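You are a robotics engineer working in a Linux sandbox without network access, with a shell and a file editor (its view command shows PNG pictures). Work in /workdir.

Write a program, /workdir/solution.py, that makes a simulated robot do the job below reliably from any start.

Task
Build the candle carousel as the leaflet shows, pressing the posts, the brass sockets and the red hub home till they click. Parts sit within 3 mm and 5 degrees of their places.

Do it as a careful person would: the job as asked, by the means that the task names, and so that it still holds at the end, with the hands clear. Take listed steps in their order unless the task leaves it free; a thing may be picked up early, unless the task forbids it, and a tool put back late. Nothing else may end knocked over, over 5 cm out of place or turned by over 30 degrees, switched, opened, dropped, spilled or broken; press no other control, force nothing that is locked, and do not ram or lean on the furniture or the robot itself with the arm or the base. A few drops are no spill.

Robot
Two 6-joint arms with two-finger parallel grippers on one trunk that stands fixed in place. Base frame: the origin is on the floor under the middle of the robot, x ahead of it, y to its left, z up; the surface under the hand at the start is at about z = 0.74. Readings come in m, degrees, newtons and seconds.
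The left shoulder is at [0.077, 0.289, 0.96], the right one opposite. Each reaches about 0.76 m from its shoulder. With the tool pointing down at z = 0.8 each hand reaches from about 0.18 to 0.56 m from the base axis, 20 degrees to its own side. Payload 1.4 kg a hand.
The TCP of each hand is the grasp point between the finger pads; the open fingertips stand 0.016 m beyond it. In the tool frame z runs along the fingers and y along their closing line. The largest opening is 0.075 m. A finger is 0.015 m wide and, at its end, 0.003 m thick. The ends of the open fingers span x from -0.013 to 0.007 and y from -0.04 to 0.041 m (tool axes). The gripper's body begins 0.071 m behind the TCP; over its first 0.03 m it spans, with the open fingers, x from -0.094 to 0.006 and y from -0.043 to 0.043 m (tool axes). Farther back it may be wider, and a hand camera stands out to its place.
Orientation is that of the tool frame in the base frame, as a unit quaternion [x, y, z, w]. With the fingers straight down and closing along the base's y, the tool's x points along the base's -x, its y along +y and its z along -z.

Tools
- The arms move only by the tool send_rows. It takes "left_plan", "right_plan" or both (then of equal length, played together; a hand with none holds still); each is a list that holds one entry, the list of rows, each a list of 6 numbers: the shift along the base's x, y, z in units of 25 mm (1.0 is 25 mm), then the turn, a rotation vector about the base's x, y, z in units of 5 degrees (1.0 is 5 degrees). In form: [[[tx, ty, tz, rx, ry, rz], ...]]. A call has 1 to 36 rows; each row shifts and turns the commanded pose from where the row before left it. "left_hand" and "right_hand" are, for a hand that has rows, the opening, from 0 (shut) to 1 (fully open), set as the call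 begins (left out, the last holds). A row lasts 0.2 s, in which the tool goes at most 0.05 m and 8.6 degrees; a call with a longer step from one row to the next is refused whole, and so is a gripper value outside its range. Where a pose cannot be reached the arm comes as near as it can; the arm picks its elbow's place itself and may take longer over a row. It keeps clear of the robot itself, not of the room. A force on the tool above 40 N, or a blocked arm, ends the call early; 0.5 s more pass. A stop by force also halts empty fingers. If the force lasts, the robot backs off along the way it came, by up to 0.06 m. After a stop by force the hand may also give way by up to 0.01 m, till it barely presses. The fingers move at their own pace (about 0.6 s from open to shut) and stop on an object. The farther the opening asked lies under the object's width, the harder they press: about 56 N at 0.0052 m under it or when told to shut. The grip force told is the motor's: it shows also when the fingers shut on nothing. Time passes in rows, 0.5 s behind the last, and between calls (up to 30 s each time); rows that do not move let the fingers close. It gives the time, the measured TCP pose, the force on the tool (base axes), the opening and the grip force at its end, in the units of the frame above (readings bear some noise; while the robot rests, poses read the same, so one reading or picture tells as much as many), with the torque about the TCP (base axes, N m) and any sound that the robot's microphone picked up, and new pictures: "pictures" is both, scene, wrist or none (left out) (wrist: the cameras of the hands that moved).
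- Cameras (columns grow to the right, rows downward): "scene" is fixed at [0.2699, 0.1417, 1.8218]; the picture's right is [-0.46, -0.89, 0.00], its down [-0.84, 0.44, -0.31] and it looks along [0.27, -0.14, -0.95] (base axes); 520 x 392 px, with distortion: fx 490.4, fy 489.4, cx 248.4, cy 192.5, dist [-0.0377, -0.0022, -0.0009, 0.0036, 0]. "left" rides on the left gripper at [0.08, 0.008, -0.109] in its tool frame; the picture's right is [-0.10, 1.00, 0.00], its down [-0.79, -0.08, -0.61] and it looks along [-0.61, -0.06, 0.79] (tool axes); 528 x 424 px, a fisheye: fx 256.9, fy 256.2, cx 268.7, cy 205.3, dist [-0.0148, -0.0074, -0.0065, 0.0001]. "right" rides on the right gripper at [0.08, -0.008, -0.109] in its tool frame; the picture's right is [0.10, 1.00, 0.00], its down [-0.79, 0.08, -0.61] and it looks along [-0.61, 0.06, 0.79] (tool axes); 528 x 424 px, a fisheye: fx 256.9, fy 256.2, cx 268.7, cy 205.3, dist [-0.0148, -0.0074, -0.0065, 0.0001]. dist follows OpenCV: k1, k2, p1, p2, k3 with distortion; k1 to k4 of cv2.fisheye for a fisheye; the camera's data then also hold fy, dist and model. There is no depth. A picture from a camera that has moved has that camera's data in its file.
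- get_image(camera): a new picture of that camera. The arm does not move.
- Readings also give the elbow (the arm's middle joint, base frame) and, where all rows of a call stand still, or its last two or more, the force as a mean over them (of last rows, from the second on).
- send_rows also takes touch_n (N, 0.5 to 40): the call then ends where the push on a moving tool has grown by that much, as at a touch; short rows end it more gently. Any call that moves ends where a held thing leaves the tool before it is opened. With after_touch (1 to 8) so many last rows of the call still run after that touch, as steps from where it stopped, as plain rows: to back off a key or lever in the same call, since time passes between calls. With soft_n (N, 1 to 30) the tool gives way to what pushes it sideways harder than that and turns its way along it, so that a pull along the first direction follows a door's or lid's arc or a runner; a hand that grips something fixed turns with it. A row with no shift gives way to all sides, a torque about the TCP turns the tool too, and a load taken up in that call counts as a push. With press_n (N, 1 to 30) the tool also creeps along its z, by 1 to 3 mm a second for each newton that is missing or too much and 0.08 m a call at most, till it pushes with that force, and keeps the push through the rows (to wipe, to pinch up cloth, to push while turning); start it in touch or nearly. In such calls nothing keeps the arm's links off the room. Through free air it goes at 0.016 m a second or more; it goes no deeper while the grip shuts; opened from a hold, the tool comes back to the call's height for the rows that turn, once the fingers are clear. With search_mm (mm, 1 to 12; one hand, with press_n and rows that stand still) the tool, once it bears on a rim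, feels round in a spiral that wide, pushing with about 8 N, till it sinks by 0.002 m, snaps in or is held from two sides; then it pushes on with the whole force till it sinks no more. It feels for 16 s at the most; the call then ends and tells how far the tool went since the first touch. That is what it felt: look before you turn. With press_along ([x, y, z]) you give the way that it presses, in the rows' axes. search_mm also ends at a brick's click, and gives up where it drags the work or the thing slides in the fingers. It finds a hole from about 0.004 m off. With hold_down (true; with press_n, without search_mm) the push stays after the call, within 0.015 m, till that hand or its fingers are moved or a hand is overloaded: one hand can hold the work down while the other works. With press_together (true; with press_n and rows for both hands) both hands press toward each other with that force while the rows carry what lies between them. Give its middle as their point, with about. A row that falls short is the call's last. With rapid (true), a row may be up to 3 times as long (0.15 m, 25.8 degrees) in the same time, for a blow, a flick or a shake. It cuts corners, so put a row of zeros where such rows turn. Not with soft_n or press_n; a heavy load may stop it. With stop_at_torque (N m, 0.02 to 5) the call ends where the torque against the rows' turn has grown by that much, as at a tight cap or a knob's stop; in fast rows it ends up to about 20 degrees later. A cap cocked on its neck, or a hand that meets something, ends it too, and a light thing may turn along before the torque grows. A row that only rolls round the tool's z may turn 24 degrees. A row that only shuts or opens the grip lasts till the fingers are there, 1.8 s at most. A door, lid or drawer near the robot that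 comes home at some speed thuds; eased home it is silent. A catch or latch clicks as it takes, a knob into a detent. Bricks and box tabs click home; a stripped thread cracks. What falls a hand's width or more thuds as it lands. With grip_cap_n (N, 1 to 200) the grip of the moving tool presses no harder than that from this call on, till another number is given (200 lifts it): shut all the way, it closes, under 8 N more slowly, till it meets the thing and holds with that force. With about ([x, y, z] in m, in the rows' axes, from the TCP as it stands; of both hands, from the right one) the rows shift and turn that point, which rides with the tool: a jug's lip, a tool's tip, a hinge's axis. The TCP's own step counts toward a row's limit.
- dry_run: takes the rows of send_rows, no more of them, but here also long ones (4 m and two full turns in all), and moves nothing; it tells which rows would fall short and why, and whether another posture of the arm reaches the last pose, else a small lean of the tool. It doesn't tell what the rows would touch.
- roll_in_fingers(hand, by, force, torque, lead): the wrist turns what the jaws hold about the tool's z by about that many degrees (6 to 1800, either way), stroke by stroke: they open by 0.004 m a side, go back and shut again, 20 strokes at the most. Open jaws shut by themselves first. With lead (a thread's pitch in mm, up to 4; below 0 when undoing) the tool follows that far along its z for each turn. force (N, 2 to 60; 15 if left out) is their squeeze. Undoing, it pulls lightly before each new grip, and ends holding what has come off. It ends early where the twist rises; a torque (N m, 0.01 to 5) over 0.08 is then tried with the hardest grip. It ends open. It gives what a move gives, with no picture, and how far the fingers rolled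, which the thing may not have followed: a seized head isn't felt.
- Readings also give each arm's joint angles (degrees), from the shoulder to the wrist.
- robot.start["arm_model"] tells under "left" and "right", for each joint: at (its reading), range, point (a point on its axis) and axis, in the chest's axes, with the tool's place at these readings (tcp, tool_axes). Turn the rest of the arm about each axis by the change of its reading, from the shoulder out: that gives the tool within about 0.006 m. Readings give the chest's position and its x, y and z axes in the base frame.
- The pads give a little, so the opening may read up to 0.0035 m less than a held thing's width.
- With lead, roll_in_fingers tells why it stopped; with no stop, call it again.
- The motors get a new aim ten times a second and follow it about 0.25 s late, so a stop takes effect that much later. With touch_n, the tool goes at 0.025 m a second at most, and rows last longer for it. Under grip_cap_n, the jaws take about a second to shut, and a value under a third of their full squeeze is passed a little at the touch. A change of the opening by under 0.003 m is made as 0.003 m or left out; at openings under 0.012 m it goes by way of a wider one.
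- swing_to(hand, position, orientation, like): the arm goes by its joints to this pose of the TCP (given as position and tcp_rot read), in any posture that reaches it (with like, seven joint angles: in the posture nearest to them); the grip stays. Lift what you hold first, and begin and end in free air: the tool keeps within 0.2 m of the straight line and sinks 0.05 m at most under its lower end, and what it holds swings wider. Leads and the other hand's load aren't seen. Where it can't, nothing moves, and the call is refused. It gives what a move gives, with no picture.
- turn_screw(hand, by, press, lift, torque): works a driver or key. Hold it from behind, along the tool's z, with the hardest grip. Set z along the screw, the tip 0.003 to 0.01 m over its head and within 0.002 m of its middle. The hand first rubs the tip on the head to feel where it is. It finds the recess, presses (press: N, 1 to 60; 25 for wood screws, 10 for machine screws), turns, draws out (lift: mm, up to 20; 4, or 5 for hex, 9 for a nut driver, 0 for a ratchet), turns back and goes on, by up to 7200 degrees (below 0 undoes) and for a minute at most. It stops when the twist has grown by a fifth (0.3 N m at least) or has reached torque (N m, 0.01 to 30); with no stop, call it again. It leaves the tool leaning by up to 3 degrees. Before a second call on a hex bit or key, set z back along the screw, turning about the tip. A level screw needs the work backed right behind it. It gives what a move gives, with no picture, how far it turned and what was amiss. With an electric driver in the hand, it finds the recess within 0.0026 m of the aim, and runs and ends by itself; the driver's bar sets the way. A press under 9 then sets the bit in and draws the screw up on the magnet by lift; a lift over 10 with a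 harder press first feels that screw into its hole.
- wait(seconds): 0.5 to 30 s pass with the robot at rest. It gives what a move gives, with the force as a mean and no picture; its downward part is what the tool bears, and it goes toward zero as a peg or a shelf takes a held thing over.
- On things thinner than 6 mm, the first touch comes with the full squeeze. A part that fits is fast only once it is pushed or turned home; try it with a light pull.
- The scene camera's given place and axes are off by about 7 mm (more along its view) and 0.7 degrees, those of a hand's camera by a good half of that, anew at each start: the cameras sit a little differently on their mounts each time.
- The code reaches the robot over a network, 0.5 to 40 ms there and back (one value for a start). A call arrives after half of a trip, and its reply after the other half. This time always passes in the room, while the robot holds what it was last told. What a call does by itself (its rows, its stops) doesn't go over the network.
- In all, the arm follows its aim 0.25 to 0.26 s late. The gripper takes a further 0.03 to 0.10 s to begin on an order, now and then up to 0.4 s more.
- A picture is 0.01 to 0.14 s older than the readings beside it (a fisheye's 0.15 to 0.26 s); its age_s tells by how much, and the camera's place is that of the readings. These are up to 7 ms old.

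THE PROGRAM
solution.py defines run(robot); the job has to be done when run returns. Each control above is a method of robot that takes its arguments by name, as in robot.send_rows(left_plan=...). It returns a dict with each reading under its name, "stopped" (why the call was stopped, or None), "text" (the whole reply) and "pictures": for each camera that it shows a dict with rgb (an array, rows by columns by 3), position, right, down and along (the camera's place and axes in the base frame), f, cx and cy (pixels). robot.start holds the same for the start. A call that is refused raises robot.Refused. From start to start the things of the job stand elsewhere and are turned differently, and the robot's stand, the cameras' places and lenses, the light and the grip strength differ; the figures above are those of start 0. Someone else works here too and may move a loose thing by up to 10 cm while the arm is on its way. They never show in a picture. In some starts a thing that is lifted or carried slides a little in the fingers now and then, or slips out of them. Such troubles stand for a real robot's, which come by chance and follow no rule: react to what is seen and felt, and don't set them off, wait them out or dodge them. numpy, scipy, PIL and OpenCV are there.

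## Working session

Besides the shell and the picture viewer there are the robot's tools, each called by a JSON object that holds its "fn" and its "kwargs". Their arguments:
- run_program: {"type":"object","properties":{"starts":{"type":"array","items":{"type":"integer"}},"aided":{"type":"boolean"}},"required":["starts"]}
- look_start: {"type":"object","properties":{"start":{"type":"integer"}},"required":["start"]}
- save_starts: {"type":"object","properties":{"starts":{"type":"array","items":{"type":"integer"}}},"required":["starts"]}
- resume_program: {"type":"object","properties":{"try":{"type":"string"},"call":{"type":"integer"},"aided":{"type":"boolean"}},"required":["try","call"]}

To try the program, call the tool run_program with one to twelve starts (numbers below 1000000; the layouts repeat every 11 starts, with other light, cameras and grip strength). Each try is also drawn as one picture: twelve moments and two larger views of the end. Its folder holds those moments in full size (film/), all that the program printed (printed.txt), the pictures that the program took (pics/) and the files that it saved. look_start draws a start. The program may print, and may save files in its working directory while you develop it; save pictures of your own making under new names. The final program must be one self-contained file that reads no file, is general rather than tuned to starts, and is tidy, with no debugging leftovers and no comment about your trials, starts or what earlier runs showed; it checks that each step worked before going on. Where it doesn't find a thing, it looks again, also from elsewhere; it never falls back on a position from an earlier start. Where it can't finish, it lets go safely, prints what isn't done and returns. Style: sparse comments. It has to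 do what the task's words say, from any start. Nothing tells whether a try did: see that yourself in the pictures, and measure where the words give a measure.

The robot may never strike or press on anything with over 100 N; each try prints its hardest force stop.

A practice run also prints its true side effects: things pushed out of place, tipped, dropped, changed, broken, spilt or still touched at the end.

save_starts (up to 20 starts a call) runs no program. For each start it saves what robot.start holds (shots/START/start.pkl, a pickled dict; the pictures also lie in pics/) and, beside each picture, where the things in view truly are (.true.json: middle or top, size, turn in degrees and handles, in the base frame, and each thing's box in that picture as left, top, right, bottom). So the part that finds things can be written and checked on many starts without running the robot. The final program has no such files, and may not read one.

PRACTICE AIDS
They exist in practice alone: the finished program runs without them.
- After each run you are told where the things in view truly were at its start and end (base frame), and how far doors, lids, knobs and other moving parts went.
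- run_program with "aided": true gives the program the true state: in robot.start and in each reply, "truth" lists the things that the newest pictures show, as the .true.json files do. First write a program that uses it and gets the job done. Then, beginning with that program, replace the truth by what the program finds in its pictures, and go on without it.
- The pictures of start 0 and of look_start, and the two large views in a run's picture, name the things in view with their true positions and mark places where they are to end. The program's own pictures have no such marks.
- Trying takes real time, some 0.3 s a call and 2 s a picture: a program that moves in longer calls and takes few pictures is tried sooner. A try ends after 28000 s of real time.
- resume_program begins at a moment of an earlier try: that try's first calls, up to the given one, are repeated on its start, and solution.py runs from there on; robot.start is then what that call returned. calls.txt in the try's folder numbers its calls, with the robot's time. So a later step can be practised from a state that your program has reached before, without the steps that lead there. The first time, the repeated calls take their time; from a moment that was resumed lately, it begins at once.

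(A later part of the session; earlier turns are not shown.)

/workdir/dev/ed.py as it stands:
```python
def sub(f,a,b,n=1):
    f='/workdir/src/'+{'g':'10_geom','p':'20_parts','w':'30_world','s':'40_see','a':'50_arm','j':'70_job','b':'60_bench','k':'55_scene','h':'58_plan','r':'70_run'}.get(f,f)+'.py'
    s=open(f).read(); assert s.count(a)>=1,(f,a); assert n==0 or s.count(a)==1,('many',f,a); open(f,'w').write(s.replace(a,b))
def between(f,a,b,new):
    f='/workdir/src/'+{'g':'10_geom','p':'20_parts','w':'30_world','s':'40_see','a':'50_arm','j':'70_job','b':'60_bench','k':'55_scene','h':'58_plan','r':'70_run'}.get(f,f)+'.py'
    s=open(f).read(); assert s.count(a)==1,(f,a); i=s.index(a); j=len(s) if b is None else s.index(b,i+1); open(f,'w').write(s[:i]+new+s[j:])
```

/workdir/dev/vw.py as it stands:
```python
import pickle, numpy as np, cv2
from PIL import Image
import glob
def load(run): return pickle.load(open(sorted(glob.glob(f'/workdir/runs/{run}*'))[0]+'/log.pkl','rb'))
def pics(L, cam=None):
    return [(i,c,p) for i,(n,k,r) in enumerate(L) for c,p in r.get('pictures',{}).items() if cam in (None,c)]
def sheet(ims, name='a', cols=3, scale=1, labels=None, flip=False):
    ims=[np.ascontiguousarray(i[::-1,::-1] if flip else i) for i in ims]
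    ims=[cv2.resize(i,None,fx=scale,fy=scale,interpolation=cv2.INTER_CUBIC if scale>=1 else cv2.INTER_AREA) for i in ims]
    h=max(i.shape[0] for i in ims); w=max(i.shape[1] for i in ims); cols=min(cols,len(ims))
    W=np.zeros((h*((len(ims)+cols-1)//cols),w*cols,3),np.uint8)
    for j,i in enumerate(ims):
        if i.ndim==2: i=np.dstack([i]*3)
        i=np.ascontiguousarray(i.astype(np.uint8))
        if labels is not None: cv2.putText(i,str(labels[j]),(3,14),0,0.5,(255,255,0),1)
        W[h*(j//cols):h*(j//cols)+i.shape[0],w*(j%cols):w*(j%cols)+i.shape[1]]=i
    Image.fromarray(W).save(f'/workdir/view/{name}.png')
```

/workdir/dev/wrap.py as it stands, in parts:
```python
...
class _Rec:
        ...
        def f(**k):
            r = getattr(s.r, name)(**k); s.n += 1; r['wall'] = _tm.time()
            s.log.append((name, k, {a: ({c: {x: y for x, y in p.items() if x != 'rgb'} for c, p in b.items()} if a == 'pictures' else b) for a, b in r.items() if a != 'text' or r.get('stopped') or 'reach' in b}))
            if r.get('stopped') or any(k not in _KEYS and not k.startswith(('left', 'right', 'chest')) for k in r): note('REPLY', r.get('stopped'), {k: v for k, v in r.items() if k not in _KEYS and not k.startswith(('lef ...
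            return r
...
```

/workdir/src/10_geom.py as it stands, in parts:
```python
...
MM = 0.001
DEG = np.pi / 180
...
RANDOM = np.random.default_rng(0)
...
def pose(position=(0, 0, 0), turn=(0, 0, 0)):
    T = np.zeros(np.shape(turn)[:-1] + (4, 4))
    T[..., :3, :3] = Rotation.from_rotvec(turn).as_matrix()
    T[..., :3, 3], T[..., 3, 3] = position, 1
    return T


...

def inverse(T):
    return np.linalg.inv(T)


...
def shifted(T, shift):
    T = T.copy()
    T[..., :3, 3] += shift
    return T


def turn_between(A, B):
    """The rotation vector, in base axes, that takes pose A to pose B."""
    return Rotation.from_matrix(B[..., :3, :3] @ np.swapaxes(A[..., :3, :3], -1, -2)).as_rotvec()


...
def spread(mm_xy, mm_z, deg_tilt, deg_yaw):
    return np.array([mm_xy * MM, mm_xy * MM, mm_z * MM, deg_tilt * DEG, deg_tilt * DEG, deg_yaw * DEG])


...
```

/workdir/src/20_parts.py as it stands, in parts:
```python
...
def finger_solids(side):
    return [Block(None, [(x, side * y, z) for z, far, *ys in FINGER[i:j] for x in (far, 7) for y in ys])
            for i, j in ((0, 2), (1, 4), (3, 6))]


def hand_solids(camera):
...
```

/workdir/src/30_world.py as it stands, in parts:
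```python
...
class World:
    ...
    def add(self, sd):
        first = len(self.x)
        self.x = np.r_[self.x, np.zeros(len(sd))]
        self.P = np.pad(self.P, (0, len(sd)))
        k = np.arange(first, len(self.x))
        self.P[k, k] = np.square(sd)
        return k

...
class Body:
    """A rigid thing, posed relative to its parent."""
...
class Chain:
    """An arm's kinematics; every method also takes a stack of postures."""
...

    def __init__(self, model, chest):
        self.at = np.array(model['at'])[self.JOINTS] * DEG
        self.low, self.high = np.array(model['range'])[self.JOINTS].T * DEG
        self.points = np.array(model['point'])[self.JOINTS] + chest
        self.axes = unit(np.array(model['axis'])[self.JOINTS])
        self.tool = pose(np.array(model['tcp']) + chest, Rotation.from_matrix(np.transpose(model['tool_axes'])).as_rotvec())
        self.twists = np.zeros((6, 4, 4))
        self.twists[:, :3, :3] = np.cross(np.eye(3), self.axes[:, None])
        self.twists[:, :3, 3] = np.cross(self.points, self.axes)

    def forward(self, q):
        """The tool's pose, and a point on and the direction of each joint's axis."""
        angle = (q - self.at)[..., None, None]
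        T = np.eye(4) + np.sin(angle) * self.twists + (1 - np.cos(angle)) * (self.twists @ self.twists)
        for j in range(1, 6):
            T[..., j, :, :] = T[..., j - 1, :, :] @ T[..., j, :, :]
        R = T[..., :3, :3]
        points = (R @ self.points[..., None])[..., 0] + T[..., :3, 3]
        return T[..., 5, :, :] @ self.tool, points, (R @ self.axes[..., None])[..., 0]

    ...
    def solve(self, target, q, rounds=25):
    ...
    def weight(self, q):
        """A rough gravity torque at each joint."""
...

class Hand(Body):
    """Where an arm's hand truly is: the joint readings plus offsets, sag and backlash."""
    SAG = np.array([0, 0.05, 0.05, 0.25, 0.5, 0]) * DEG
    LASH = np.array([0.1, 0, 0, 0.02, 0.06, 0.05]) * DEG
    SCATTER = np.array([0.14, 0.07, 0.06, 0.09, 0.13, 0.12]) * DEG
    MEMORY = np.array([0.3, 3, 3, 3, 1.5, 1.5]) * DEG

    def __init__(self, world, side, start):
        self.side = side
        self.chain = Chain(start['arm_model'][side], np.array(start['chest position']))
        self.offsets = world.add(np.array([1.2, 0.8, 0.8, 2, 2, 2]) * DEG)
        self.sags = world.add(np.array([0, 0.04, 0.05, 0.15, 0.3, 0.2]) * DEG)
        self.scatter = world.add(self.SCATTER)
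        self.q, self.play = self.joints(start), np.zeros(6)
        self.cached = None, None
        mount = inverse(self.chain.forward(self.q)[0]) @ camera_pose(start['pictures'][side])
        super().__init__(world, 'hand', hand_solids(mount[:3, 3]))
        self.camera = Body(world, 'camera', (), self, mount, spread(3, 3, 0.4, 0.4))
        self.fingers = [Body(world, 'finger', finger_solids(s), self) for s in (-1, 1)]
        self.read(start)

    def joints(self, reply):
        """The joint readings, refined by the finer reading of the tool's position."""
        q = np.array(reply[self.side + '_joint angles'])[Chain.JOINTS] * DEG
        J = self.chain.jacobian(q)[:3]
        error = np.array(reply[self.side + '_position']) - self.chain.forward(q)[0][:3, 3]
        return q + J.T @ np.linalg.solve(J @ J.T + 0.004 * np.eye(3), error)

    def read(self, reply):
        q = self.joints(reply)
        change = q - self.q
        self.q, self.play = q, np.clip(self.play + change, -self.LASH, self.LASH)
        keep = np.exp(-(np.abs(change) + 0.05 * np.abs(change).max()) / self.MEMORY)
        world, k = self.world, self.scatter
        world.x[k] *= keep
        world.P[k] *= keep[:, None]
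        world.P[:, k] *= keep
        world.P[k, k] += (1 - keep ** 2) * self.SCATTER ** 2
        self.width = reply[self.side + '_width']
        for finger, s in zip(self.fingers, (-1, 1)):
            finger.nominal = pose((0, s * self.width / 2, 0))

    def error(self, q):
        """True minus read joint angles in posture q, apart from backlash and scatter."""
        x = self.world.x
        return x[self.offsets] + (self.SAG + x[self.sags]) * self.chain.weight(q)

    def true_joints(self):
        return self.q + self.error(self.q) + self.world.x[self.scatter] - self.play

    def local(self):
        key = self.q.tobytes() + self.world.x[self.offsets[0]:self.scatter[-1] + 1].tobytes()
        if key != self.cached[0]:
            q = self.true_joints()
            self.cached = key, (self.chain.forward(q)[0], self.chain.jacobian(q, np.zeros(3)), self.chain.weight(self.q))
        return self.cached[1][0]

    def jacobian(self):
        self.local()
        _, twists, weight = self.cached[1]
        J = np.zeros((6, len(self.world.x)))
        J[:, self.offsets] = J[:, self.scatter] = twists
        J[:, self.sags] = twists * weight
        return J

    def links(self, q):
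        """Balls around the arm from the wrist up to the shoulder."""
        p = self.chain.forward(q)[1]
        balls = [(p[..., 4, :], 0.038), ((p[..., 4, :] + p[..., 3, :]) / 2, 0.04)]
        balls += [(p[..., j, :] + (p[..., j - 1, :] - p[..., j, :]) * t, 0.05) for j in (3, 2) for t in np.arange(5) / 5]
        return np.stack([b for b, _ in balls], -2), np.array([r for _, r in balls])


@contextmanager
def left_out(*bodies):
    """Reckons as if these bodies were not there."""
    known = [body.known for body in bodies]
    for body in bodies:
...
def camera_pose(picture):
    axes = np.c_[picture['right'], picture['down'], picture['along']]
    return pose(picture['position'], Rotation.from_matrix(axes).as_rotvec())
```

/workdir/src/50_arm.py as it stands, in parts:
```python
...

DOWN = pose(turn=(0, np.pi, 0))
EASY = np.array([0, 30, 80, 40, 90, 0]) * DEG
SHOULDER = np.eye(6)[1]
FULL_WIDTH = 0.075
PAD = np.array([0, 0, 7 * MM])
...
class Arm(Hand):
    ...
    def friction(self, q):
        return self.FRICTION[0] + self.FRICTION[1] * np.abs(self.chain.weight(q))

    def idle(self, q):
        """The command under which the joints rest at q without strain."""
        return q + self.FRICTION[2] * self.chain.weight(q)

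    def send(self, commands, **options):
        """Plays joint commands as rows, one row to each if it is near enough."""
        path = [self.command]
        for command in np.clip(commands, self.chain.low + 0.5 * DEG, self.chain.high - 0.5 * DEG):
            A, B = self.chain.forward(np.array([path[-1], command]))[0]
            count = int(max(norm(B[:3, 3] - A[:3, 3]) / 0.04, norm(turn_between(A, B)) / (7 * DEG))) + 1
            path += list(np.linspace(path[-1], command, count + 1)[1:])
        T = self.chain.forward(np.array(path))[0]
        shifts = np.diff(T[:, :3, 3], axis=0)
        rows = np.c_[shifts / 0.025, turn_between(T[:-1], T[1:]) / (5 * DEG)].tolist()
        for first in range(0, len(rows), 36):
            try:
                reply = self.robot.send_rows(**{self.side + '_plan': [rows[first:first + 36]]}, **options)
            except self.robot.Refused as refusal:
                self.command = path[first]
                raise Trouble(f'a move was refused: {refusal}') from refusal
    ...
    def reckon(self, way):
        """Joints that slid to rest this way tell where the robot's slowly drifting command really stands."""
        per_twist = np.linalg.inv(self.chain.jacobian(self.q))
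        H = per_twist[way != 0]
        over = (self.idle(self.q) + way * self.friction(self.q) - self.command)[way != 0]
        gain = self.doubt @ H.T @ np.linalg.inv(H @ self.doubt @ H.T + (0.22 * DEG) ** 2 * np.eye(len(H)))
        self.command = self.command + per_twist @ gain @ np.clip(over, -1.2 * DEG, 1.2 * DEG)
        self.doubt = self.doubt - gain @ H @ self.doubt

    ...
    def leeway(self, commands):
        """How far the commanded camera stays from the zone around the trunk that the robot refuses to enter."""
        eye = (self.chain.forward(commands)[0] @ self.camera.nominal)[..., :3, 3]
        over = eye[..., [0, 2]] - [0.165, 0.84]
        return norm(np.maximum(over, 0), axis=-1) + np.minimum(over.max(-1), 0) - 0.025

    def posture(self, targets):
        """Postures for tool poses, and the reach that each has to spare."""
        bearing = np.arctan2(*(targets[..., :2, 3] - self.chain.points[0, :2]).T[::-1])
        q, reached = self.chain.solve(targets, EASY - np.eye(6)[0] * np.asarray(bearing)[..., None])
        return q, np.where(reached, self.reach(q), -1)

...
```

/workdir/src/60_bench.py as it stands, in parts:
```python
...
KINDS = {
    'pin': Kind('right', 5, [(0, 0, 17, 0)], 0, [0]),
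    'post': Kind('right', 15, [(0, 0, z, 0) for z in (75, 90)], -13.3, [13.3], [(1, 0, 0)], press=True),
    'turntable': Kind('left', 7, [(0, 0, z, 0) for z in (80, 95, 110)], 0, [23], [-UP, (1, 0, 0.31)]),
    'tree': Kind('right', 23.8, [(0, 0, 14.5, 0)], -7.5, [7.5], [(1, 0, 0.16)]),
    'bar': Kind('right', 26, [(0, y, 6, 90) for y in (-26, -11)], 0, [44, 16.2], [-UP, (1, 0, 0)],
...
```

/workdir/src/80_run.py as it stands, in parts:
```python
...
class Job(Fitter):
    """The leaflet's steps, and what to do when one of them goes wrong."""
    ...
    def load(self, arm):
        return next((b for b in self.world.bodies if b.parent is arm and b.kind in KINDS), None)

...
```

```bash
cd /workdir/dev; cat t44.py; cat ed.py; cat rp.py; cat res.py; ls
```

```text
from lib import *
from scipy.optimize import least_squares
RUNS='027_start52 027_start48 027_start49 025_start45 025_start44 027_start50 027_start51 027_start53 025_start47 025_start43 025_start46'.split()
TRUTH=int(os.environ.get('TRUTH',0))
def log6(T): return np.c_[T[:,:3,3],Rotation.from_matrix(T[:,:3,:3]).as_rotvec()]
def p6(v): return pose(v[:3],v[3:])
class Data:
    def __init__(s,run):
        out,model,chest,hist=pickle.load(open(f'/tmp/cal_{run}.pkl','rb')); s.run=run
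        s.ch={k:Chain(model[k],np.array(chest)) for k in ('left','right')}; s.hist=hist
        # landmark identities
        keys={}; last={}
        keep=[]
        for o in out:
            if o['call']>660 and run=='027_start52': continue
            if o['name']=='base': key=('base',tuple(o['truth'][0][:2]))
            else: key=(o['name'],)
            o['key']=key
            # thin out near-duplicates
            p=last.get((o['side'],key))
            if p is not None and np.abs(p-o['q']).max()<3*DEG: continue
            last[o['side'],key]=o['q']; keep.append(o); keys.setdefault(key,o['B'])
        s.yaw=(out[-1]['truth'][1]+90)*DEG; s.o=keep; s.keys=list(keys); s.B0=np.array(list(keys.values()))
        s.d={}
        for side in s.ch:
            O=[o for o in keep if o['side']==side]; ch=s.ch[side]; q=np.array([o['q'] for o in O])
            d=dict(q=q,play=np.array([o['play'] for o in O]),T=np.array([o['T'] for o in O]),C=np.array([o['C'] for o in O]),li=np.array([s.keys.index(o['key']) for o in O]),mount=O[0]['mount'],w=ch.weight(q),call=np.array([o['call'] for o in O]),force=np.array([o['force'] for o in O]))
            cam=ch.forward(q)[0]@d['mount']; J=ch.jacobian(q,cam[:,None,:3,3]); Rt=np.swapaxes(cam[:,:3,:3],1,2)
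            J=np.concatenate([Rt@J[:,:3],Rt@J[:,3:]],1); d['J']=J
            C=1.5*d['C']+(J*Hand.SCATTER**2)@np.swapaxes(J,1,2)+np.diag(spread(.3,.3,.05,.05)**2)
            d['Wt']=np.linalg.inv(np.linalg.cholesky(C)); s.d[side]=d
def fk(ch,q,geo=None,root=None):
    angle=(q-ch.at)[...,None,None]; T=np.eye(4)+np.sin(angle)*ch.twists+(1-np.cos(angle))*(ch.twists@ch.twists)
    out=np.eye(4)
    for j in range(6):
        if geo is not None and geo[j].any():
            P=pose(ch.points[j]); out=out@P@p6(geo[j])@inverse(P)
        out=out@T[...,j,:,:]
    return out@ch.tool
Hand.SAG=np.array([0,.04,.045,.35,.62,0])*DEG
BLOCKS=dict(off=np.array([.6,.6,.7,2.6,2,2.5])*DEG,sag=np.array([0,.04,.05,.15,.3,.2])*DEG,mount=spread(2.8,6,.3,.3),
  root=spread(3,3,.5,0),scale=np.full(6,0.02),sin1=np.full(12,1*DEG),sin2=np.full(12,.5*DEG),geo=np.tile(spread(2,2,.4,.4),5),geot=np.tile(spread(2,2,0,0),5),geor=np.tile(spread(0,0,.5,.5),5),
  lash=np.full(6,0.3*DEG),cal=np.full(3,.002),cal2=np.full(3,.002),cal3=np.full(3,.002),tilt=np.full(2,.25*DEG),bigroot=spread(15,15,2,0),alpha=np.array([.5]),beta=np.array([.5]),tool=spread(8,8,3,3),shift=np.full(3,.015),bigsag=np.array([0,.3,.3,1,1,1])*DEG,biggeot=np.tile(spread(8,8,0,0),5),biggeor=np.tile(spread(0,0,2,2),5),bigscale=np.full(6,.1),play=np.full(6,1.),bend=np.full(12,0.1*DEG))
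def fit(D,blocks,full=False):
    sd=[(b,BLOCKS[b]) for b in blocks]; n=sum(len(v) for _,v in sd); nl=len(D.keys)
    lsd=np.tile([.03,.03,.0003,.001,.001,.1],(nl,1))
    def unpack(x):
        P={}
        for i,side in enumerate(D.d):
            k=i*n; P[side]={}
            for b,v in sd: P[side][b]=x[k:k+len(v)]*v; k+=len(v)
        return P,x[2*n:2*n+6*nl].reshape(nl,6)*lsd,x[-3:]
    def res(x,split=False):
        P,l,t=unpack(x); tab=pose((.5,0,.74))@pose((0,0,t[0]*.002),(t[1]*.002,t[2]*.002,0))@pose((-.5,0,-.74))
        B=np.array([tab@pose((*b[:2,3],.74),UP*heading(b[:3,0]))@p6(v) for b,v in zip(D.B0,l)]); r=[]; raw=[]
        for side,d in D.d.items():
            p=P[side]; q=d['q']; ch=D.ch[side]; qt=q+p['off']+(Hand.SAG+p['sag'])*d['w']-d['play']*(np.array([1.55,1,1,3.3,2,1.47])+.3*p.get('play',0))
            if 'scale' in p: qt=qt+p['scale']*(q-ch.at)
            for h in (1,2):
                if f'sin{h}' in p: v=p[f'sin{h}']; qt=qt+v[:6]*(np.sin(h*q)-np.sin(h*ch.at))+v[6:]*(np.cos(h*q)-np.cos(h*ch.at))
            if 'lash' in p: qt=qt+p['lash']*np.tanh(d['w']/0.1)
            geo=np.zeros((6,6))
            if 'root' in p: geo[0]=p['root']
            for g in ('geo','geot','geor'):
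                if g in p: geo[1:]+=p[g].reshape(5,6)
            if 'bigroot' in p: geo[0]=p['bigroot']
            for g in ('biggeot','biggeor'):
                if g in p: geo[1:]+=p[g].reshape(5,6)
            if 'bigsag' in p: qt=qt+p['bigsag']*d['w']
            if 'bigscale' in p: qt=qt+p['bigscale']*(q-ch.at)
            H=fk(ch,qt,geo)
            for c in ('cal','cal2','cal3'):
              if c in p:
                q0=ch.solve(shifted(DOWN,(.28,ch.points[0,1],.88)),ch.at,60)[0] if 'q0' not in d else d['q0']; d['q0']=q0; w0=ch.weight(q0)
                A0=ch.forward(q0)[0]; J0=ch.jacobian(q0)[:3]
                if c=='cal': H=shifted(A0@inverse(ch.forward(q0+Hand.SAG*w0)[0])@H,p[c]-J0@(p['off']+p['sag']*w0))
                if c=='cal3': H=shifted(A0@inverse(ch.forward(q0+Hand.SAG*w0)[0])@H,p[c]-J0@(p['off']))
                if c=='cal2':
                    Rs=A0@inverse(ch.forward(q0+(Hand.SAG+p['sag'])*w0)[0]); H=shifted(Rs@H,p[c]+(A0-Rs@ch.forward(q0+p['off']+(Hand.SAG+p['sag'])*w0)[0])[:3,3])
                if 'tilt' in p: H=pose(A0[:3,3],(*p['tilt'],0))@pose(-A0[:3,3])@H
            if 'alpha' in p: H=shifted(H,p['alpha']*(H-ch.forward(q)[0])[:,:3,3])
            if 'shift' in p: H=shifted(H,p['shift'])
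            if 'tool' in p: H=H@p6(p['tool'])
            cam=H@d['mount']@p6(p['mount'])
            e=log6(inverse(cam)@B[d['li']]@d['T']); raw.append(e); r.append((d['Wt']@e[...,None])[...,0])
        if split: return r,raw,P,B
        k=[i for i,k in enumerate(D.keys) if k[0]=='base'][-1]
        tr=np.r_[(B[k][:2,3]-D.keys[k][1])/.0005,wrap(heading(B[k][:3,0])-D.yaw)/(.3*DEG),0,0,0]*TRUTH
        return np.r_[np.concatenate(r).ravel(),tr,x]
    x=np.zeros(2*n+6*nl+3)
    for it in range(4):
        r0=res(x); J=np.array([(res(x+1e-4*e)-r0)/1e-4 for e in np.eye(len(x))]).T
        w=np.ones(len(r0)); m=len(r0)-len(x)
        if it: rr=norm(r0[:m].reshape(-1,6),axis=1); w[:m]=np.repeat(1/np.sqrt(1+(rr/6)**2),6); w[m-6:m]=1
        x=x-np.linalg.lstsq(J*w[:,None],r0*w,rcond=None)[0]
    r,raw,P,B=res(x,True); rr=norm(np.concatenate(r),axis=1)
    cost=(36*np.log(1+(rr/6)**2)).sum()+x@x; ev=cost+np.linalg.slogdet((J*w[:,None]).T@(J*w[:,None]))[1]
    err=[np.round((b[:2,3]-k[1])*1000) for k,b in zip(D.keys,B) if k[0]=='base'][-1]
    return (ev,cost,len(rr),rr.max(),err,x[-3]*2) if not full else (r,raw,P,B)
if __name__=='__main__':
    DS=[Data(r) for r in RUNS]
    for extra in sys.argv[1:]:
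        bl=['off','sag','mount']+[e for e in extra.split(',') if e!='-']
        out=[fit(D,bl) for D in DS]
        print(extra,'ev',round(sum(o[0] for o in out)),'cost',round(sum(o[1] for o in out)),'n',6*sum(o[2] for o in out),[round(o[0]) for o in out],'max',[round(o[3]) for o in out],'err rms %.1f'%np.sqrt(np.mean([o[4]**2 for o in out])),out[0][4],'tab %.1f'%np.mean([o[5] for o in out]),flush=True)
def sub(f,a,b,n=1):
    f='/workdir/src/'+{'g':'10_geom','p':'20_parts','w':'30_world','s':'40_see','a':'50_arm','j':'70_job','b':'60_bench','k':'55_scene','h':'58_plan','r':'70_run'}.get(f,f)+'.py'
    s=open(f).read(); assert s.count(a)>=1,(f,a); assert n==0 or s.count(a)==1,('many',f,a); open(f,'w').write(s.replace(a,b))
def between(f,a,b,new):
    f='/workdir/src/'+{'g':'10_geom','p':'20_parts','w':'30_world','s':'40_see','a':'50_arm','j':'70_job','b':'60_bench','k':'55_scene','h':'58_plan','r':'70_run'}.get(f,f)+'.py'
    s=open(f).read(); assert s.count(a)==1,(f,a); i=s.index(a); j=len(s) if b is None else s.index(b,i+1); open(f,'w').write(s[:i]+new+s[j:])
from lib import *
class Replay:
    def __init__(s,run):
        run=sorted(glob.glob(f'/workdir/runs/{run}*'))[0].split('/')[-1]
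        s.run=run; s.L=load(run); s.S=pickle.load(open(f'/workdir/runs/{run}/state.pkl','rb')); s.snap=pickle.load(open(f'/workdir/runs/{run}/snap.pkl','rb'))
        fs=[f for f in sorted(glob.glob(f'/workdir/runs/{run}/pics/*.png'),key=lambda f:int(f.split('/')[-1].split('_')[0])) if not f.split('/')[-1].startswith('000')]
        s.files={}
        fs=fs[::-1]
        for i,(n,k,r) in list(enumerate(s.L))[:0:-1]:
            for c in r.get('pictures',{}):
                f=next((f for f in fs if f.endswith(c+'.png')),None)
                if f: fs.remove(f); s.files[i]=(c,f)
        class R: start=s.L[0][2]
        s.job=Job(R)
    def rgb(s,call): return np.array(Image.open(s.files[call][1]).convert('RGB'))
    def state(s,call,after=False):
        st=[t for t in s.S if t[0]<=call][-1] if after else next(t for t in s.S if t[0]>=call)
        n,cam,bodies,x,P,B,H,bal=st[:8]; W=s.job.world; W.focus=st[8] if len(st)>8 else np.zeros(3)
        if after: H=next(t for t in s.S if t[0]>=call)[6]
        W.x=(st[9] if after and len(st)>9 else x).copy(); W.P=None if P is None else P.astype(float)
        if len(B)==len(W.bodies)-1:
            B=[(None if p is None else p+(p>=10),nom,kn) for p,nom,kn in B]; B.insert(10,(None,np.eye(4),True)); bodies=[i+(i>=10) for i in bodies]
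        for b,(p,nom,kn) in zip(W.bodies,B): b.parent=None if p is None else W.bodies[p]; b.nominal=nom; b.known=kn
        for h,(q,play,w) in zip([b for b in W.bodies if b.kind=='hand'],H): h.q,h.play,h.width=q,play,w; h.fingers[0].nominal=pose((0,-w/2,0)); h.fingers[1].nominal=pose((0,w/2,0))
        return [W.bodies[i] for i in bodies]
    def shot(s,call):
        c,f=s.files[call]; p=dict(s.L[call][2]['pictures'][c],rgb=s.rgb(call)); cam=s.job.cameras[c]
        st=next((t for t in s.S if s.job.world.bodies[t[1]] is cam),None)
        if st: cam.balance=st[7]
        return Shot(cam,p)
    def fitted(s,call,scale=1,last=True):
        im=cv2.resize(s.rgb(call),None,fx=scale,fy=scale,interpolation=cv2.INTER_CUBIC)
        for n,cam,label,uv,wt,plain in s.snap:
            if n==call:
                for u,a,pl in zip(uv,wt,plain):
                    cv2.circle(im,tuple(int(v) for v in np.round((u+0.5)*scale-0.5)),1 if scale>2 else 0,(0,255,255) if a>0.5 else (0,0,255) if pl else (255,0,255),-1)
        return im
# res.py RUN step [stop]: builds solution.py that resumes at the start of a step
import sys,glob,pickle,base64,os
d=sorted(glob.glob(f'/workdir/runs/{sys.argv[1]}*'))[0]; ck=pickle.load(open(d+'/ck.pkl','rb')); start=pickle.load(open(d+'/log.pkl','rb'))[0][2]
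c=next(c for c in ck.values() if c['done']==int(sys.argv[2]))
extra=f"\nRESUME = {base64.b64encode(pickle.dumps((start,c)))!r}\n"
if len(sys.argv)>3: extra+=f"_steps = Job.steps\nJob.steps = lambda s: _steps(s)[:{sys.argv[3]}]\n"
open('/tmp/res.py','w').write(extra); os.system('sh /workdir/dev/mk.sh /tmp/res.py'); print(d.split('/')[-1],'call',c['n'])
an1.py
an2.py
an3.py
an4.py
an5.py
an6.py
col.py
ed.py
exp2.py
exp3.py
exp4.py
exp5.py
exp6.py
exp_base.py
geo.py
gfit.py
kin.py
lib.py
mk.sh
n.sh
rec.pkl
rect.py
res.py
rp.py
sfm.py
t1.py
t10.py
t11.py
t12.py
t13.py
t14.py
t15.py
t16.py
t17.py
t18.py
t19.py
t2.py
t20.py
t21.py
t22.py
t23.py
t24.py
t25.py
t26.py
t27.py
t28.py
t29.py
t3.py
t30.py
t31.py
t32.py
t4.py
t40.py
t41.py
t42.py
t43.py
t44.py
t45.py
t46.py
t47.py
t48.py
t49.py
t5.py
t6.py
t7.py
t8.py
t9.py
v1.py
v2.py
vw.py
wrap.py
```

```bash
cd /workdir/dev; cat lib.py; cat n.sh; cat t42.py; grep -nE "width|TROUBLE|plan |aim |discovered" ../runs/027_start52*/notes.txt | tail -42 | cut -c1-170
```

```text
import glob, pickle, sys, os
sys.path.insert(0,'/workdir/dev')
from vw import *
for f in sorted(glob.glob('/workdir/src/[0-9]*.py')): exec(compile(open(f).read(),f,'exec'))
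np.set_printoptions(precision=2,suppress=True,linewidth=190)
def overlay(shot,bodies,scale=2,rgb=None,wire=False):
    im=cv2.resize(shot.lens['rgb'],None,fx=scale,fy=scale,interpolation=cv2.INTER_CUBIC) if rgb is None else rgb
    P=lambda u:tuple(int(v) for v in np.round((np.array(u)+0.5)*scale-0.5))
    if wire:
        for b in bodies:
            for s in b.solids:
                k=s.outline(apply(inverse(b.pose()),shot.camera.pose()[:3,3]))
                for a,c in zip(s.a[k],s.b[k]):
                    uv,ok=shot.project(apply(b.pose(),np.linspace(a,c,8)))
                    for i in range(7):
                        if ok[i] and ok[i+1]: cv2.line(im,P(uv[i]),P(uv[i+1]),(0,255,255),1)
        return im
    o=shot.outline(bodies)
    if o is None: return im
    off,m=shot.edges(o); w=(m*np.exp(-0.5*(off/0.9)**2)).sum(0)
    for u,a,pl in zip(o['uv'],w,o['plain']):
        cv2.circle(im,P(u),1 if scale>2 else 0,(0,255,255) if a>0.1 else (0,0,255) if pl else (255,0,255),-1)
    return im
def truth(r,name): return [t for t in r.get('truth',[]) if name in t['name']]
# n.sh run [from] [to]: compact notes
f=$(ls -d /workdir/runs/$1* | head -1)/notes.txt
awk -v a=${2:-0} -v b=${3:-99999} '$1>=a && $1<=b' $f | grep -v -E "  fit|route|REPLY None|holes" 
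from rp import *
for d in sorted(glob.glob('/workdir/runs/'+sys.argv[1]+'*')):
    try: R=Replay(d.split('/')[-1])
    except Exception as e: continue
    j=R.job
    calls=[int(c) for c in sys.argv[2].split(',')]
    for c in calls:
        try: R.state(c)
        except StopIteration: continue
        t=[t['centre'] for r in R.L[:c+1] for t in r[2].get('truth',[]) if t['name']=='carousel base'][-1]
        print(d[-11:],c,'err',np.round((j.base.pose()[:2,3]-t[:2])*1000),'tab %.1f'%(j.table.pose()[2,3]*1000-740), *[f'{np.round(j.world.x[a.offsets]/DEG,1)} {np.round(j.world.x[a.camera.k][:3]*1000,1)}' for a in j.arms.values()], np.round(j.world.x[j.cameras['scene'].k]*U,1))
140:140 aim [20.8]
176:171 plan tree 6 5.76 4.76
182:186 width 0.0224
186:188 aim [4.6]
223:222 plan tree 9 6.43 3.01
230:241 width 0.0224
234:243 aim [2.8]
270:280 plan tree 9 6.71 2.85
277:295 width 0.0224
282:297 aim [2.8]
318:324 plan bar 0 6.1 15.1
325:338 width 0.025
328:340 aim [15.7]
367:370 plan socket 5 10.8 8.97
374:382 width 0.0192
376:383 TROUBLE stopped in row 8 (right hand): the held thing left the tool; the commanded pose is now the measured one
441:394 discovered True 15 tray [533.1 -330.3 758.2] [0.04 0.00 1.00]
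442:394 plan socket 5 10.7 8.98
449:412 width 0.0189
452:414 aim [10.4]
585:474 plan socket 5 9.83 8.97
597:481 TROUBLE the socket is not in its place
671:490 discovered True 19.7 table [565.6 -47.1 773.0] [0.08 0.73 0.67]
735:495 discovered True 6.46 table [565.0 -35.5 772.6] [0.04 -0.68 0.73]
736:495 plan socket 36 4 8.07
744:516 width 0
747:519 TROUBLE the socket is not where it was
813:528 discovered True 41.9 table [545.1 -32.6 769.8] [-0.47 -0.60 0.65]
870:534 discovered True 12.4 table [544.6 -31.1 770.3] [-0.48 -0.55 0.69]
871:534 plan socket 23 3.9 6.86
877:548 width 0.0192
880:550 aim [-1000.0]
881:550 aim [7.3]
1044:706 TROUBLE the socket does not go in
1053:711 aim [-1000.0]
1054:711 aim [5.6]
1060:713 TROUBLE the base is not where it was
1070:718 aim [-1000.0]
1071:718 aim [5.4]
1101:743 TROUBLE the right arm cannot reach that far
1112:749 TROUBLE the right arm cannot reach that far
1115:751 TROUBLE the right arm cannot reach that far
```

```bash
cd /workdir/dev; cat > t50.py <<'E'
from lib import *
import collections
st=collections.defaultdict(list); wt=collections.defaultdict(list)
for d in sorted(glob.glob('/workdir/runs/'+sys.argv[1]+'*')):
    try: L=pickle.load(open(d+'/log.pkl','rb'))
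    except Exception: continue
    kind=None
    for line in open(d+'/notes.txt'):
        w=line.split()
        if len(w)<2: continue
        if w[1]=='STEP': kind=w[3]
        if w[1]=='aligned':
            c=int(w[0]); side=KINDS[kind].side
            r=next(L[i][2] for i in range(c,0,-1) if 'left_joint angles' in L[i][2])
            st[kind].append(np.array(r[side+'_joint angles'])[Chain.JOINTS]); wt[kind].append(np.array(r[{'left':'right','right':'left'}[side]+'_joint angles'])[Chain.JOINTS])
for k,v in st.items():
    v=np.array(v); print(k,len(v),'elbow',np.percentile(v[:,2],[0,5,25,50,100]),'j6',np.percentile(v[:,5],[0,100]),'j4',np.percentile(v[:,3],[0,100]),'watch elbow',np.percentile(np.array(wt[k])[:,2],[0,5,25,50,100]))
E
OMP_NUM_THREADS=1 python3 t50.py 02[57]
```

```text
post 24 elbow [ 79.5   80.61 102.65 106.85 121.8 ] j6 [-3.   9.1] j4 [-27.   25.1] watch elbow [ 76.8   96.87 122.12 127.7  143.1 ]
turntable 12 elbow [ 83.8  84.3  87.7  96.4 104.8] j6 [-4.5  9. ] j4 [ 0.1 25.2] watch elbow [ 48.7   48.81 101.62 125.9  139.5 ]
tree 39 elbow [ 90.   101.02 110.1  118.4  134.8 ] j6 [ 7.3 59.1] j4 [-44.3  18.2] watch elbow [ 77.4  100.75 118.15 127.7  146.2 ]
bar 24 elbow [48.   48.62 54.85 58.8  75.3 ] j6 [-70.8 -46.2] j4 [58.1 78.7] watch elbow [ 79.    79.41  87.45  93.9  109.4 ]
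socket 40 elbow [ 20.3   30.15  58.03  69.55 140.5 ] j6 [-56.5 111.1] j4 [-41.3  74.2] watch elbow [ 32.5   35.37  42.98 111.25 159.3 ]
candle 30 elbow [ 57.5   59.2   63.75 115.85 137.2 ] j6 [-55.1   8.9] j4 [-27.  43.] watch elbow [ 31.9   55.11  75.67 125.3  157.2 ]
hub 9 elbow [46.4  50.24 57.   57.9  67.6 ] j6 [-4.6  2.1] j4 [46.4 64.2] watch elbow [ 32.5  35.5  40.1  49.8 106.5]
vane 49 elbow [ 27.4  32.8  45.   57.5 142.7] j6 [-23.9  12.8] j4 [ 0.6 69.3] watch elbow [ 40.4   57.24  91.4  106.   120.3 ]
```

```bash
cd /workdir/dev; rm -rf /tmp/src_027; cp -r ../src /tmp/src_027; cat > /tmp/e1.py <<'E'
from ed import *
sub('w',"""    def __init__(self, model, chest):
        self.at =""","""    def __init__(self, model, chest, root=lambda: np.eye(4)):
        self.root = root
        self.at =""")
sub('w',"""        for j in range(1, 6):
            T[..., j""","""        T[..., 0, :, :] = self.root() @ T[..., 0, :, :]
        for j in range(1, 6):
            T[..., j""")
between('w',"class Hand(Body):","    def read(self, reply):",'''class Hand(Body):
    """Where an arm's hand truly is: the joint readings plus offsets, sag and backlash.

    `model` is the arm as the robot reckons it. `chain` is the true one, whose root is such that the two nearly agree
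    in the home posture."""
    SAG = np.array([0, 0.04, 0.045, 0.35, 0.62, 0]) * DEG
    LASH = np.array([0.155, 0, 0, 0.065, 0.12, 0.073]) * DEG
    SCATTER = np.array([0.14, 0.07, 0.06, 0.09, 0.13, 0.12]) * DEG
    MEMORY = np.array([0.3, 3, 3, 3, 1.5, 1.5]) * DEG

    def __init__(self, world, side, start):
        self.side, build = side, (start['arm_model'][side], np.array(start['chest position']))
        self.model, self.chain = Chain(*build), Chain(*build, self.root)
        self.home = self.model.solve(shifted(DOWN, (0.28, self.model.points[0, 1], 0.88)), self.model.at, 60)[0]
        self.slack = world.add(np.full(3, 2 * MM))
        self.offsets = world.add(np.array([0.7, 0.7, 0.7, 2.6, 2.2, 2.5]) * DEG)
        self.sags = world.add(np.array([0, 0.04, 0.05, 0.15, 0.3, 0.2]) * DEG)
        self.scatter = world.add(self.SCATTER)
        self.q, self.play = self.joints(start), np.zeros(6)
        self.cached_root = self.cached = None, None
        mount = inverse(self.model.forward(self.q)[0]) @ camera_pose(start['pictures'][side])
        super().__init__(world, 'hand', hand_solids(mount[:3, 3]))
        self.camera = Body(world, 'camera', (), self, mount, spread(2.8, 5.5, 0.35, 0.35))
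        self.fingers = [Body(world, 'finger', finger_solids(s), self) for s in (-1, 1)]
        self.read(start)

    def joints(self, reply):
        """The joint readings, refined by the finer reading of the tool's position."""
        q = np.array(reply[self.side + '_joint angles'])[Chain.JOINTS] * DEG
        J = self.model.jacobian(q)[:3]
        error = np.array(reply[self.side + '_position']) - self.model.forward(q)[0][:3, 3]
        return q + J.T @ np.linalg.solve(J @ J.T + 0.004 * np.eye(3), error)

''')
between('w',"    def error(self, q):","    def links(self, q):",'''    def error(self, q):
        """True minus read joint angles in posture q, apart from backlash and scatter."""
        x = self.world.x
        return x[self.offsets] + (self.SAG + x[self.sags]) * self.model.weight(q)

    def true_joints(self):
        return self.q + self.error(self.q) + self.world.x[self.scatter] - self.play

    def root(self):
        x = self.world.x
        key = x[self.slack[0]:self.scatter[0]].tobytes()
        if key != self.cached_root[0]:
            true = self.home + self.error(self.home)
            ideal, sagged, off = self.model.forward(np.array([self.home, true - x[self.offsets], true]))[0]
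            raised = ideal @ inverse(sagged)
            self.cached_root = key, shifted(raised, x[self.slack] + (ideal - raised @ off)[:3, 3])
        return self.cached_root[1]

    def local(self):
        key = self.q.tobytes() + self.world.x[self.slack[0]:self.scatter[-1] + 1].tobytes()
        if key != self.cached[0]:
            self.cached = key, self.chain.forward(self.true_joints())[0]
        return self.cached[1]

    def jacobian(self):
        q = np.array([self.true_joints(), self.home])
        twists, weights = self.chain.jacobian(q, np.zeros(3)), self.model.weight(q)
        J = np.zeros((6, len(self.world.x)))
        J[:, self.offsets] = J[:, self.scatter] = twists[0]
        J[:3, self.offsets] -= self.model.jacobian(self.home)[:3]
        J[:3, self.slack] = np.eye(3)
        J[:, self.sags] = twists[0] * weights[0] - twists[1] * weights[1]
        return J

''')
sub('a',"DOWN = pose(turn=(0, np.pi, 0))\n","")
sub('g',"""def inverse(T):""","""DOWN = pose(turn=(0, np.pi, 0))


def inverse(T):""")
sub('a',"np.abs(self.chain.weight(q))","np.abs(self.model.weight(q))")
sub('a',"self.FRICTION[2] * self.chain.weight(q)","self.FRICTION[2] * self.model.weight(q)")
sub('a',"A, B = self.chain.forward(np.array([path[-1], command]))[0]","A, B = self.model.forward(np.array([path[-1], command]))[0]")
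sub('a',"T = self.chain.forward(np.array(path))[0]","T = self.model.forward(np.array(path))[0]")
sub('a',"np.linalg.inv(self.chain.jacobian(self.q))","np.linalg.inv(self.model.jacobian(self.q))")
sub('a',"eye = (self.chain.forward(commands)[0]","eye = (self.model.forward(commands)[0]")
E
PYTHONPATH=. python3 /tmp/e1.py; cat > /tmp/t.py <<'E'
from lib import *
import time
L=pickle.load(open(sorted(glob.glob('/workdir/runs/027_start52*'))[0]+'/log.pkl','rb'))
class R: start=L[0][2]
j=Job(R); W=j.world; a=j.arms['right']
print(a.home/DEG, a.root(), a.model.weight(a.home))
W.x[:]=RANDOM.normal(size=len(W.x))*np.sqrt(np.diag(W.P))
a.q=a.q+np.array([30,20,-20,10,10,10])*DEG
J=a.jacobian(); T=a.pose(); x0=W.x.copy()
for name in ('slack','offsets','sags','scatter'):
    for k in getattr(a,name):
        W.x=x0.copy(); W.x[k]+=1e-6; T2=a.pose(); D=T2@inverse(T); tw=np.r_[D[:3,3],turn_between(T,T2)]/1e-6
        p=T[:3,3]; f=lambda t:np.r_[t[:3]+np.cross(t[3:],p),t[3:]]
        print(name,np.round(f(tw),3),np.abs(f(tw)-f(J[:,k])).max().round(4))
t=time.time()
for _ in range(200): a.jacobian()
print((time.time()-t)/200)
E
OMP_NUM_THREADS=1 PYTHONPATH=.:$PYTHONPATH python3 /tmp/t.py
```

```text
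[ -0.     3.03 124.91  52.06  90.    -0.  ] [[ 1.   -0.   -0.01  0.01]
 [ 0.    1.    0.   -0.  ]
 [ 0.01 -0.    1.   -0.  ]
 [ 0.    0.    0.    1.  ]] [ 0.    5.32  4.86  0.12 -0.    0.  ]
slack [1. 0. 0. 0. 0. 0.] 0.0
slack [0. 1. 0. 0. 0. 0.] 0.0
slack [0. 0. 1. 0. 0. 0.] 0.0
offsets [ 0.1   0.07  0.   -0.01  0.    1.  ] 0.008
offsets [ 0.07  0.   -0.08  0.16  0.99  0.  ] 0.0071
offsets [0.1  0.04 0.02 0.16 0.99 0.  ] 0.0042
offsets [0.02 0.03 0.04 0.16 0.99 0.  ] 0.0048
offsets [-0.01  0.01  0.05 -0.96  0.16  0.22] 0.002
offsets [-0.02 -0.   -0.   -0.25 -0.15 -0.96] 0.0012
sags [0. 0. 0. 0. 0. 0.] 0.0
sags [-0.01  0.01 -1.01  1.43  3.32  0.02] 0.025
sags [0.12 0.18 0.42 0.81 0.05 0.01] 0.0531
sags [ 0.06 -0.01 -0.01 -0.03 -0.32 -0.  ] 0.0484
sags [ 0.    0.02 -0.01  0.11 -0.02 -0.03] 0.0046
sags [-0.  0. -0. -0. -0. -0.] 0.0
scatter [ 0.1   0.28  0.   -0.01  0.    1.  ] 0.0
scatter [-0.    0.   -0.28  0.16  0.99  0.  ] 0.0
scatter [-0.24  0.04 -0.16  0.16  0.99  0.  ] 0.0
scatter [-0.22  0.04  0.09  0.16  0.99  0.  ] 0.0
scatter [-0.01 -0.16  0.05 -0.96  0.16  0.22] 0.0
scatter [-0.01  0.04 -0.   -0.25 -0.15 -0.96] 0.0
0.0004344058036804199
```

```bash
cd /workdir/dev; for s in 48 49 50 51 53; do f=$(ls -d ../runs/027_start$s*)/notes.txt; n=$(grep -n "placed vane" $f | tail -1 | cut -d: -f1); echo == $s; tail -n +$n $f | grep -E " fit " | head -5 | cut -c1-420; done
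```

```text
== 48
988   fit left base:0.82/76 turn:0.70/101 hub:0.64/4 bar:0.82/21 post:0.82/28 post:0.79/0 cand:0.89/26 cand:0.84/15 tree:0.71/5 tree:0.72/10 tree:0.84/19 sock:0.72/9 sock:0.77/21 sock:0.54/16 vane:0.18/4 vane:0.64/2 vane:0.79/29 vane:0.69/15 vane:0.56/2 vane:0.30/3 s2.0
991   fit right base:0.90/96 turn:0.72/125 hub:0.85/14 bar:0.79/43 post:0.87/19 post:0.74/30 cand:0.01/1 cand:0.92/13 cand:0.91/26 tree:0.39/18 tree:0.76/20 tree:0.79/33 sock:0.84/2 sock:0.74/17 sock:0.84/22 vane:0.82/17 vane:0.72/15 vane:0.73/3 vane:0.79/15 vane:0.48/7 vane:0.83/10 s2.6
== 49
1031   fit left base:0.83/84 turn:0.71/108 hub:0.24/4 bar:0.81/35 post:0.78/28 post:0.77/11 cand:0.86/27 cand:0.77/5 tree:0.82/25 tree:0.83/23 tree:0.59/7 sock:0.70/4 sock:0.83/22 sock:0.40/13 vane:0.73/15 vane:0.65/4 vane:0.76/36 vane:0.75/16 vane:0.22/3 vane:0.44/12 s3.6
1034   fit right base:0.91/91 turn:0.74/110 hub:0.90/12 bar:0.71/34 post:0.85/20 post:0.83/27 cand:0.80/8 cand:0.91/5 cand:0.90/26 tree:0.79/14 tree:0.92/16 tree:0.81/17 sock:0.79/7 sock:0.79/11 sock:0.83/20 vane:0.82/17 vane:0.75/14 vane:0.72/4 vane:0.22/17 vane:0.33/6 vane:0.87/10 s1.3
1034   fit right base:0.91/91 turn:0.73/110 hub:0.90/12 bar:0.71/34 post:0.85/20 post:0.83/27 cand:0.80/8 cand:0.91/5 cand:0.90/26 tree:0.79/14 tree:0.92/16 tree:0.81/17 sock:0.80/7 sock:0.79/11 sock:0.83/20 vane:0.82/17 vane:0.75/14 vane:0.72/4 vane:0.34/6 vane:0.87/9 s1.3
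== 50
1009   fit left base:0.72/75 turn:0.75/98 hub:0.81/4 bar:0.79/23 post:0.81/22 post:0.86/28 cand:0.89/19 cand:0.91/25 cand:0.92/3 tree:0.23/18 tree:0.71/13 tree:0.58/3 sock:0.78/15 sock:0.80/22 sock:0.46/9 vane:0.55/10 vane:0.56/2 vane:0.76/29 vane:0.65/16 vane:0.29/2 vane:0.46/8 s2.8
1009   fit left base:0.72/75 turn:0.75/98 hub:0.80/4 bar:0.79/23 post:0.81/22 post:0.86/28 cand:0.89/19 cand:0.89/25 cand:0.92/3 tree:0.72/13 tree:0.58/3 sock:0.78/15 sock:0.79/22 sock:0.47/9 vane:0.49/10 vane:0.56/2 vane:0.76/29 vane:0.65/16 vane:0.26/2 vane:0.45/8 s2.8
1011   fit right base:0.92/92 turn:0.65/123 hub:0.82/14 bar:0.76/45 post:0.40/0 post:0.77/29 cand:0.90/2 cand:0.91/18 cand:0.91/26 tree:0.91/7 tree:0.80/31 tree:0.80/12 sock:0.76/7 sock:0.80/16 sock:0.73/19 vane:0.62/13 vane:0.63/16 vane:0.03/3 vane:0.20/16 vane:0.02/5 vane:0.77/9 s1.9
1011   fit right base:0.92/92 turn:0.66/123 hub:0.82/14 bar:0.75/45 post:0.40/0 post:0.77/29 cand:0.88/2 cand:0.90/18 cand:0.91/26 tree:0.90/7 tree:0.80/31 tree:0.81/12 sock:0.76/7 sock:0.80/16 sock:0.72/19 vane:0.62/13 vane:0.64/16 vane:0.02/3 vane:0.02/5 vane:0.77/9 s1.9
1012   fit scene base:0.87/53 turn:0.57/42 hub:0.68/19 bar:0.82/25 post:0.86/17 post:0.67/1 cand:0.91/11 cand:0.91/11 cand:0.17/1 tree:0.73/10 tree:0.78/7 sock:0.87/10 sock:0.86/10 sock:0.90/5 vane:0.68/14 vane:0.75/6 vane:0.83/16 vane:0.84/26 vane:0.53/27 vane:0.80/20 s2.6
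== 51
1006   fit left base:0.78/77 turn:0.68/119 hub:0.16/4 bar:0.82/32 post:0.77/30 post:0.83/11 cand:0.16/1 cand:0.83/26 cand:0.91/9 tree:0.24/21 tree:0.77/27 tree:0.72/16 sock:0.60/6 sock:0.79/20 sock:0.35/15 vane:0.49/2 vane:0.26/2 vane:0.70/34 vane:0.71/18 vane:0.04/0 vane:0.40/5 s5.0
1006   fit left base:0.78/77 turn:0.69/119 hub:0.13/4 bar:0.82/32 post:0.76/31 post:0.84/11 cand:0.16/1 cand:0.83/26 cand:0.91/9 tree:0.77/27 tree:0.72/16 sock:0.59/6 sock:0.79/20 sock:0.35/15 vane:0.49/2 vane:0.26/2 vane:0.70/34 vane:0.70/18 vane:0.05/0 vane:0.40/5 s5.0
1006   fit left base:0.78/78 turn:0.68/119 hub:0.16/4 bar:0.81/29 post:0.76/31 post:0.82/11 cand:0.16/1 cand:0.83/26 cand:0.90/9 tree:0.77/26 tree:0.72/16 sock:0.59/6 sock:0.79/20 vane:0.49/2 vane:0.26/2 vane:0.70/34 vane:0.71/18 vane:0.05/0 vane:0.38/5 s5.0
1006   fit left base:0.78/79 turn:0.68/118 hub:0.15/4 bar:0.81/31 post:0.77/29 post:0.83/12 cand:0.84/26 cand:0.91/9 tree:0.24/20 tree:0.75/25 tree:0.75/13 sock:0.56/5 sock:0.81/19 sock:0.38/16 vane:0.48/3 vane:0.38/2 vane:0.66/35 vane:0.64/17 vane:0.03/1 vane:0.46/5 s2.8
1006   fit left base:0.78/79 turn:0.68/118 hub:0.13/5 bar:0.80/32 post:0.77/29 post:0.84/12 cand:0.84/26 cand:0.91/9 tree:0.76/26 tree:0.74/13 sock:0.65/5 sock:0.81/19 sock:0.38/16 vane:0.48/3 vane:0.51/3 vane:0.64/35 vane:0.64/17 vane:0.05/0 vane:0.40/6 s2.7
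== 53
1011   fit left base:0.82/86 turn:0.73/120 hub:0.55/4 bar:0.84/29 post:0.78/30 cand:0.86/26 cand:0.89/16 tree:0.14/18 tree:0.71/28 tree:0.61/16 sock:0.65/5 sock:0.74/21 sock:0.38/18 vane:0.41/2 vane:0.69/11 vane:0.81/32 vane:0.80/19 vane:0.60/4 vane:0.41/12 s1.4
1011   fit left base:0.83/86 turn:0.73/120 hub:0.55/4 bar:0.84/29 post:0.78/30 cand:0.85/26 cand:0.89/16 tree:0.71/28 tree:0.60/16 sock:0.67/5 sock:0.75/21 sock:0.38/18 vane:0.41/2 vane:0.69/11 vane:0.81/32 vane:0.80/19 vane:0.60/4 vane:0.41/12 s1.5
1011   fit left base:0.82/86 turn:0.73/119 hub:0.52/4 bar:0.80/31 post:0.78/30 cand:0.86/27 cand:0.89/16 tree:0.14/17 tree:0.70/28 tree:0.59/15 sock:0.63/4 sock:0.75/21 sock:0.38/18 vane:0.42/2 vane:0.69/11 vane:0.81/32 vane:0.78/19 vane:0.61/4 vane:0.43/12 s1.3
1011   fit left base:0.82/86 turn:0.72/119 hub:0.52/4 bar:0.81/32 post:0.77/30 cand:0.85/27 cand:0.89/16 tree:0.70/28 tree:0.59/15 sock:0.68/4 sock:0.76/21 sock:0.38/18 vane:0.42/2 vane:0.68/11 vane:0.81/32 vane:0.78/19 vane:0.62/4 vane:0.46/13 s1.3
1011   fit left base:0.83/87 turn:0.73/120 hub:0.53/4 bar:0.85/29 post:0.77/30 cand:0.85/26 cand:0.89/16 tree:0.14/18 tree:0.71/28 tree:0.61/15 sock:0.74/3 sock:0.78/21 sock:0.37/18 vane:0.40/2 vane:0.69/11 vane:0.82/32 vane:0.80/19 vane:0.61/4 vane:0.44/12 s1.2
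```

```bash
cd /workdir/runs; for f in 0*/notes.txt; do awk -v f=$f '/STEP/{s=$4} / width /{w=$1} /TROUBLE.*left the tool/{print f, s, "call", $1, "grasp", w, $6}' $f; done; ls -d 0* | wc -l; ls -d 02[3-9]* | wc -l
```

```text
025_start44/notes.txt socket call 477 grasp 471 stopped
025_start45/notes.txt socket call 453 grasp 450 stopped
025_start46/notes.txt socket call 378 grasp 356 stopped
027_start52/notes.txt socket call 383 grasp 382 8
54
25
```

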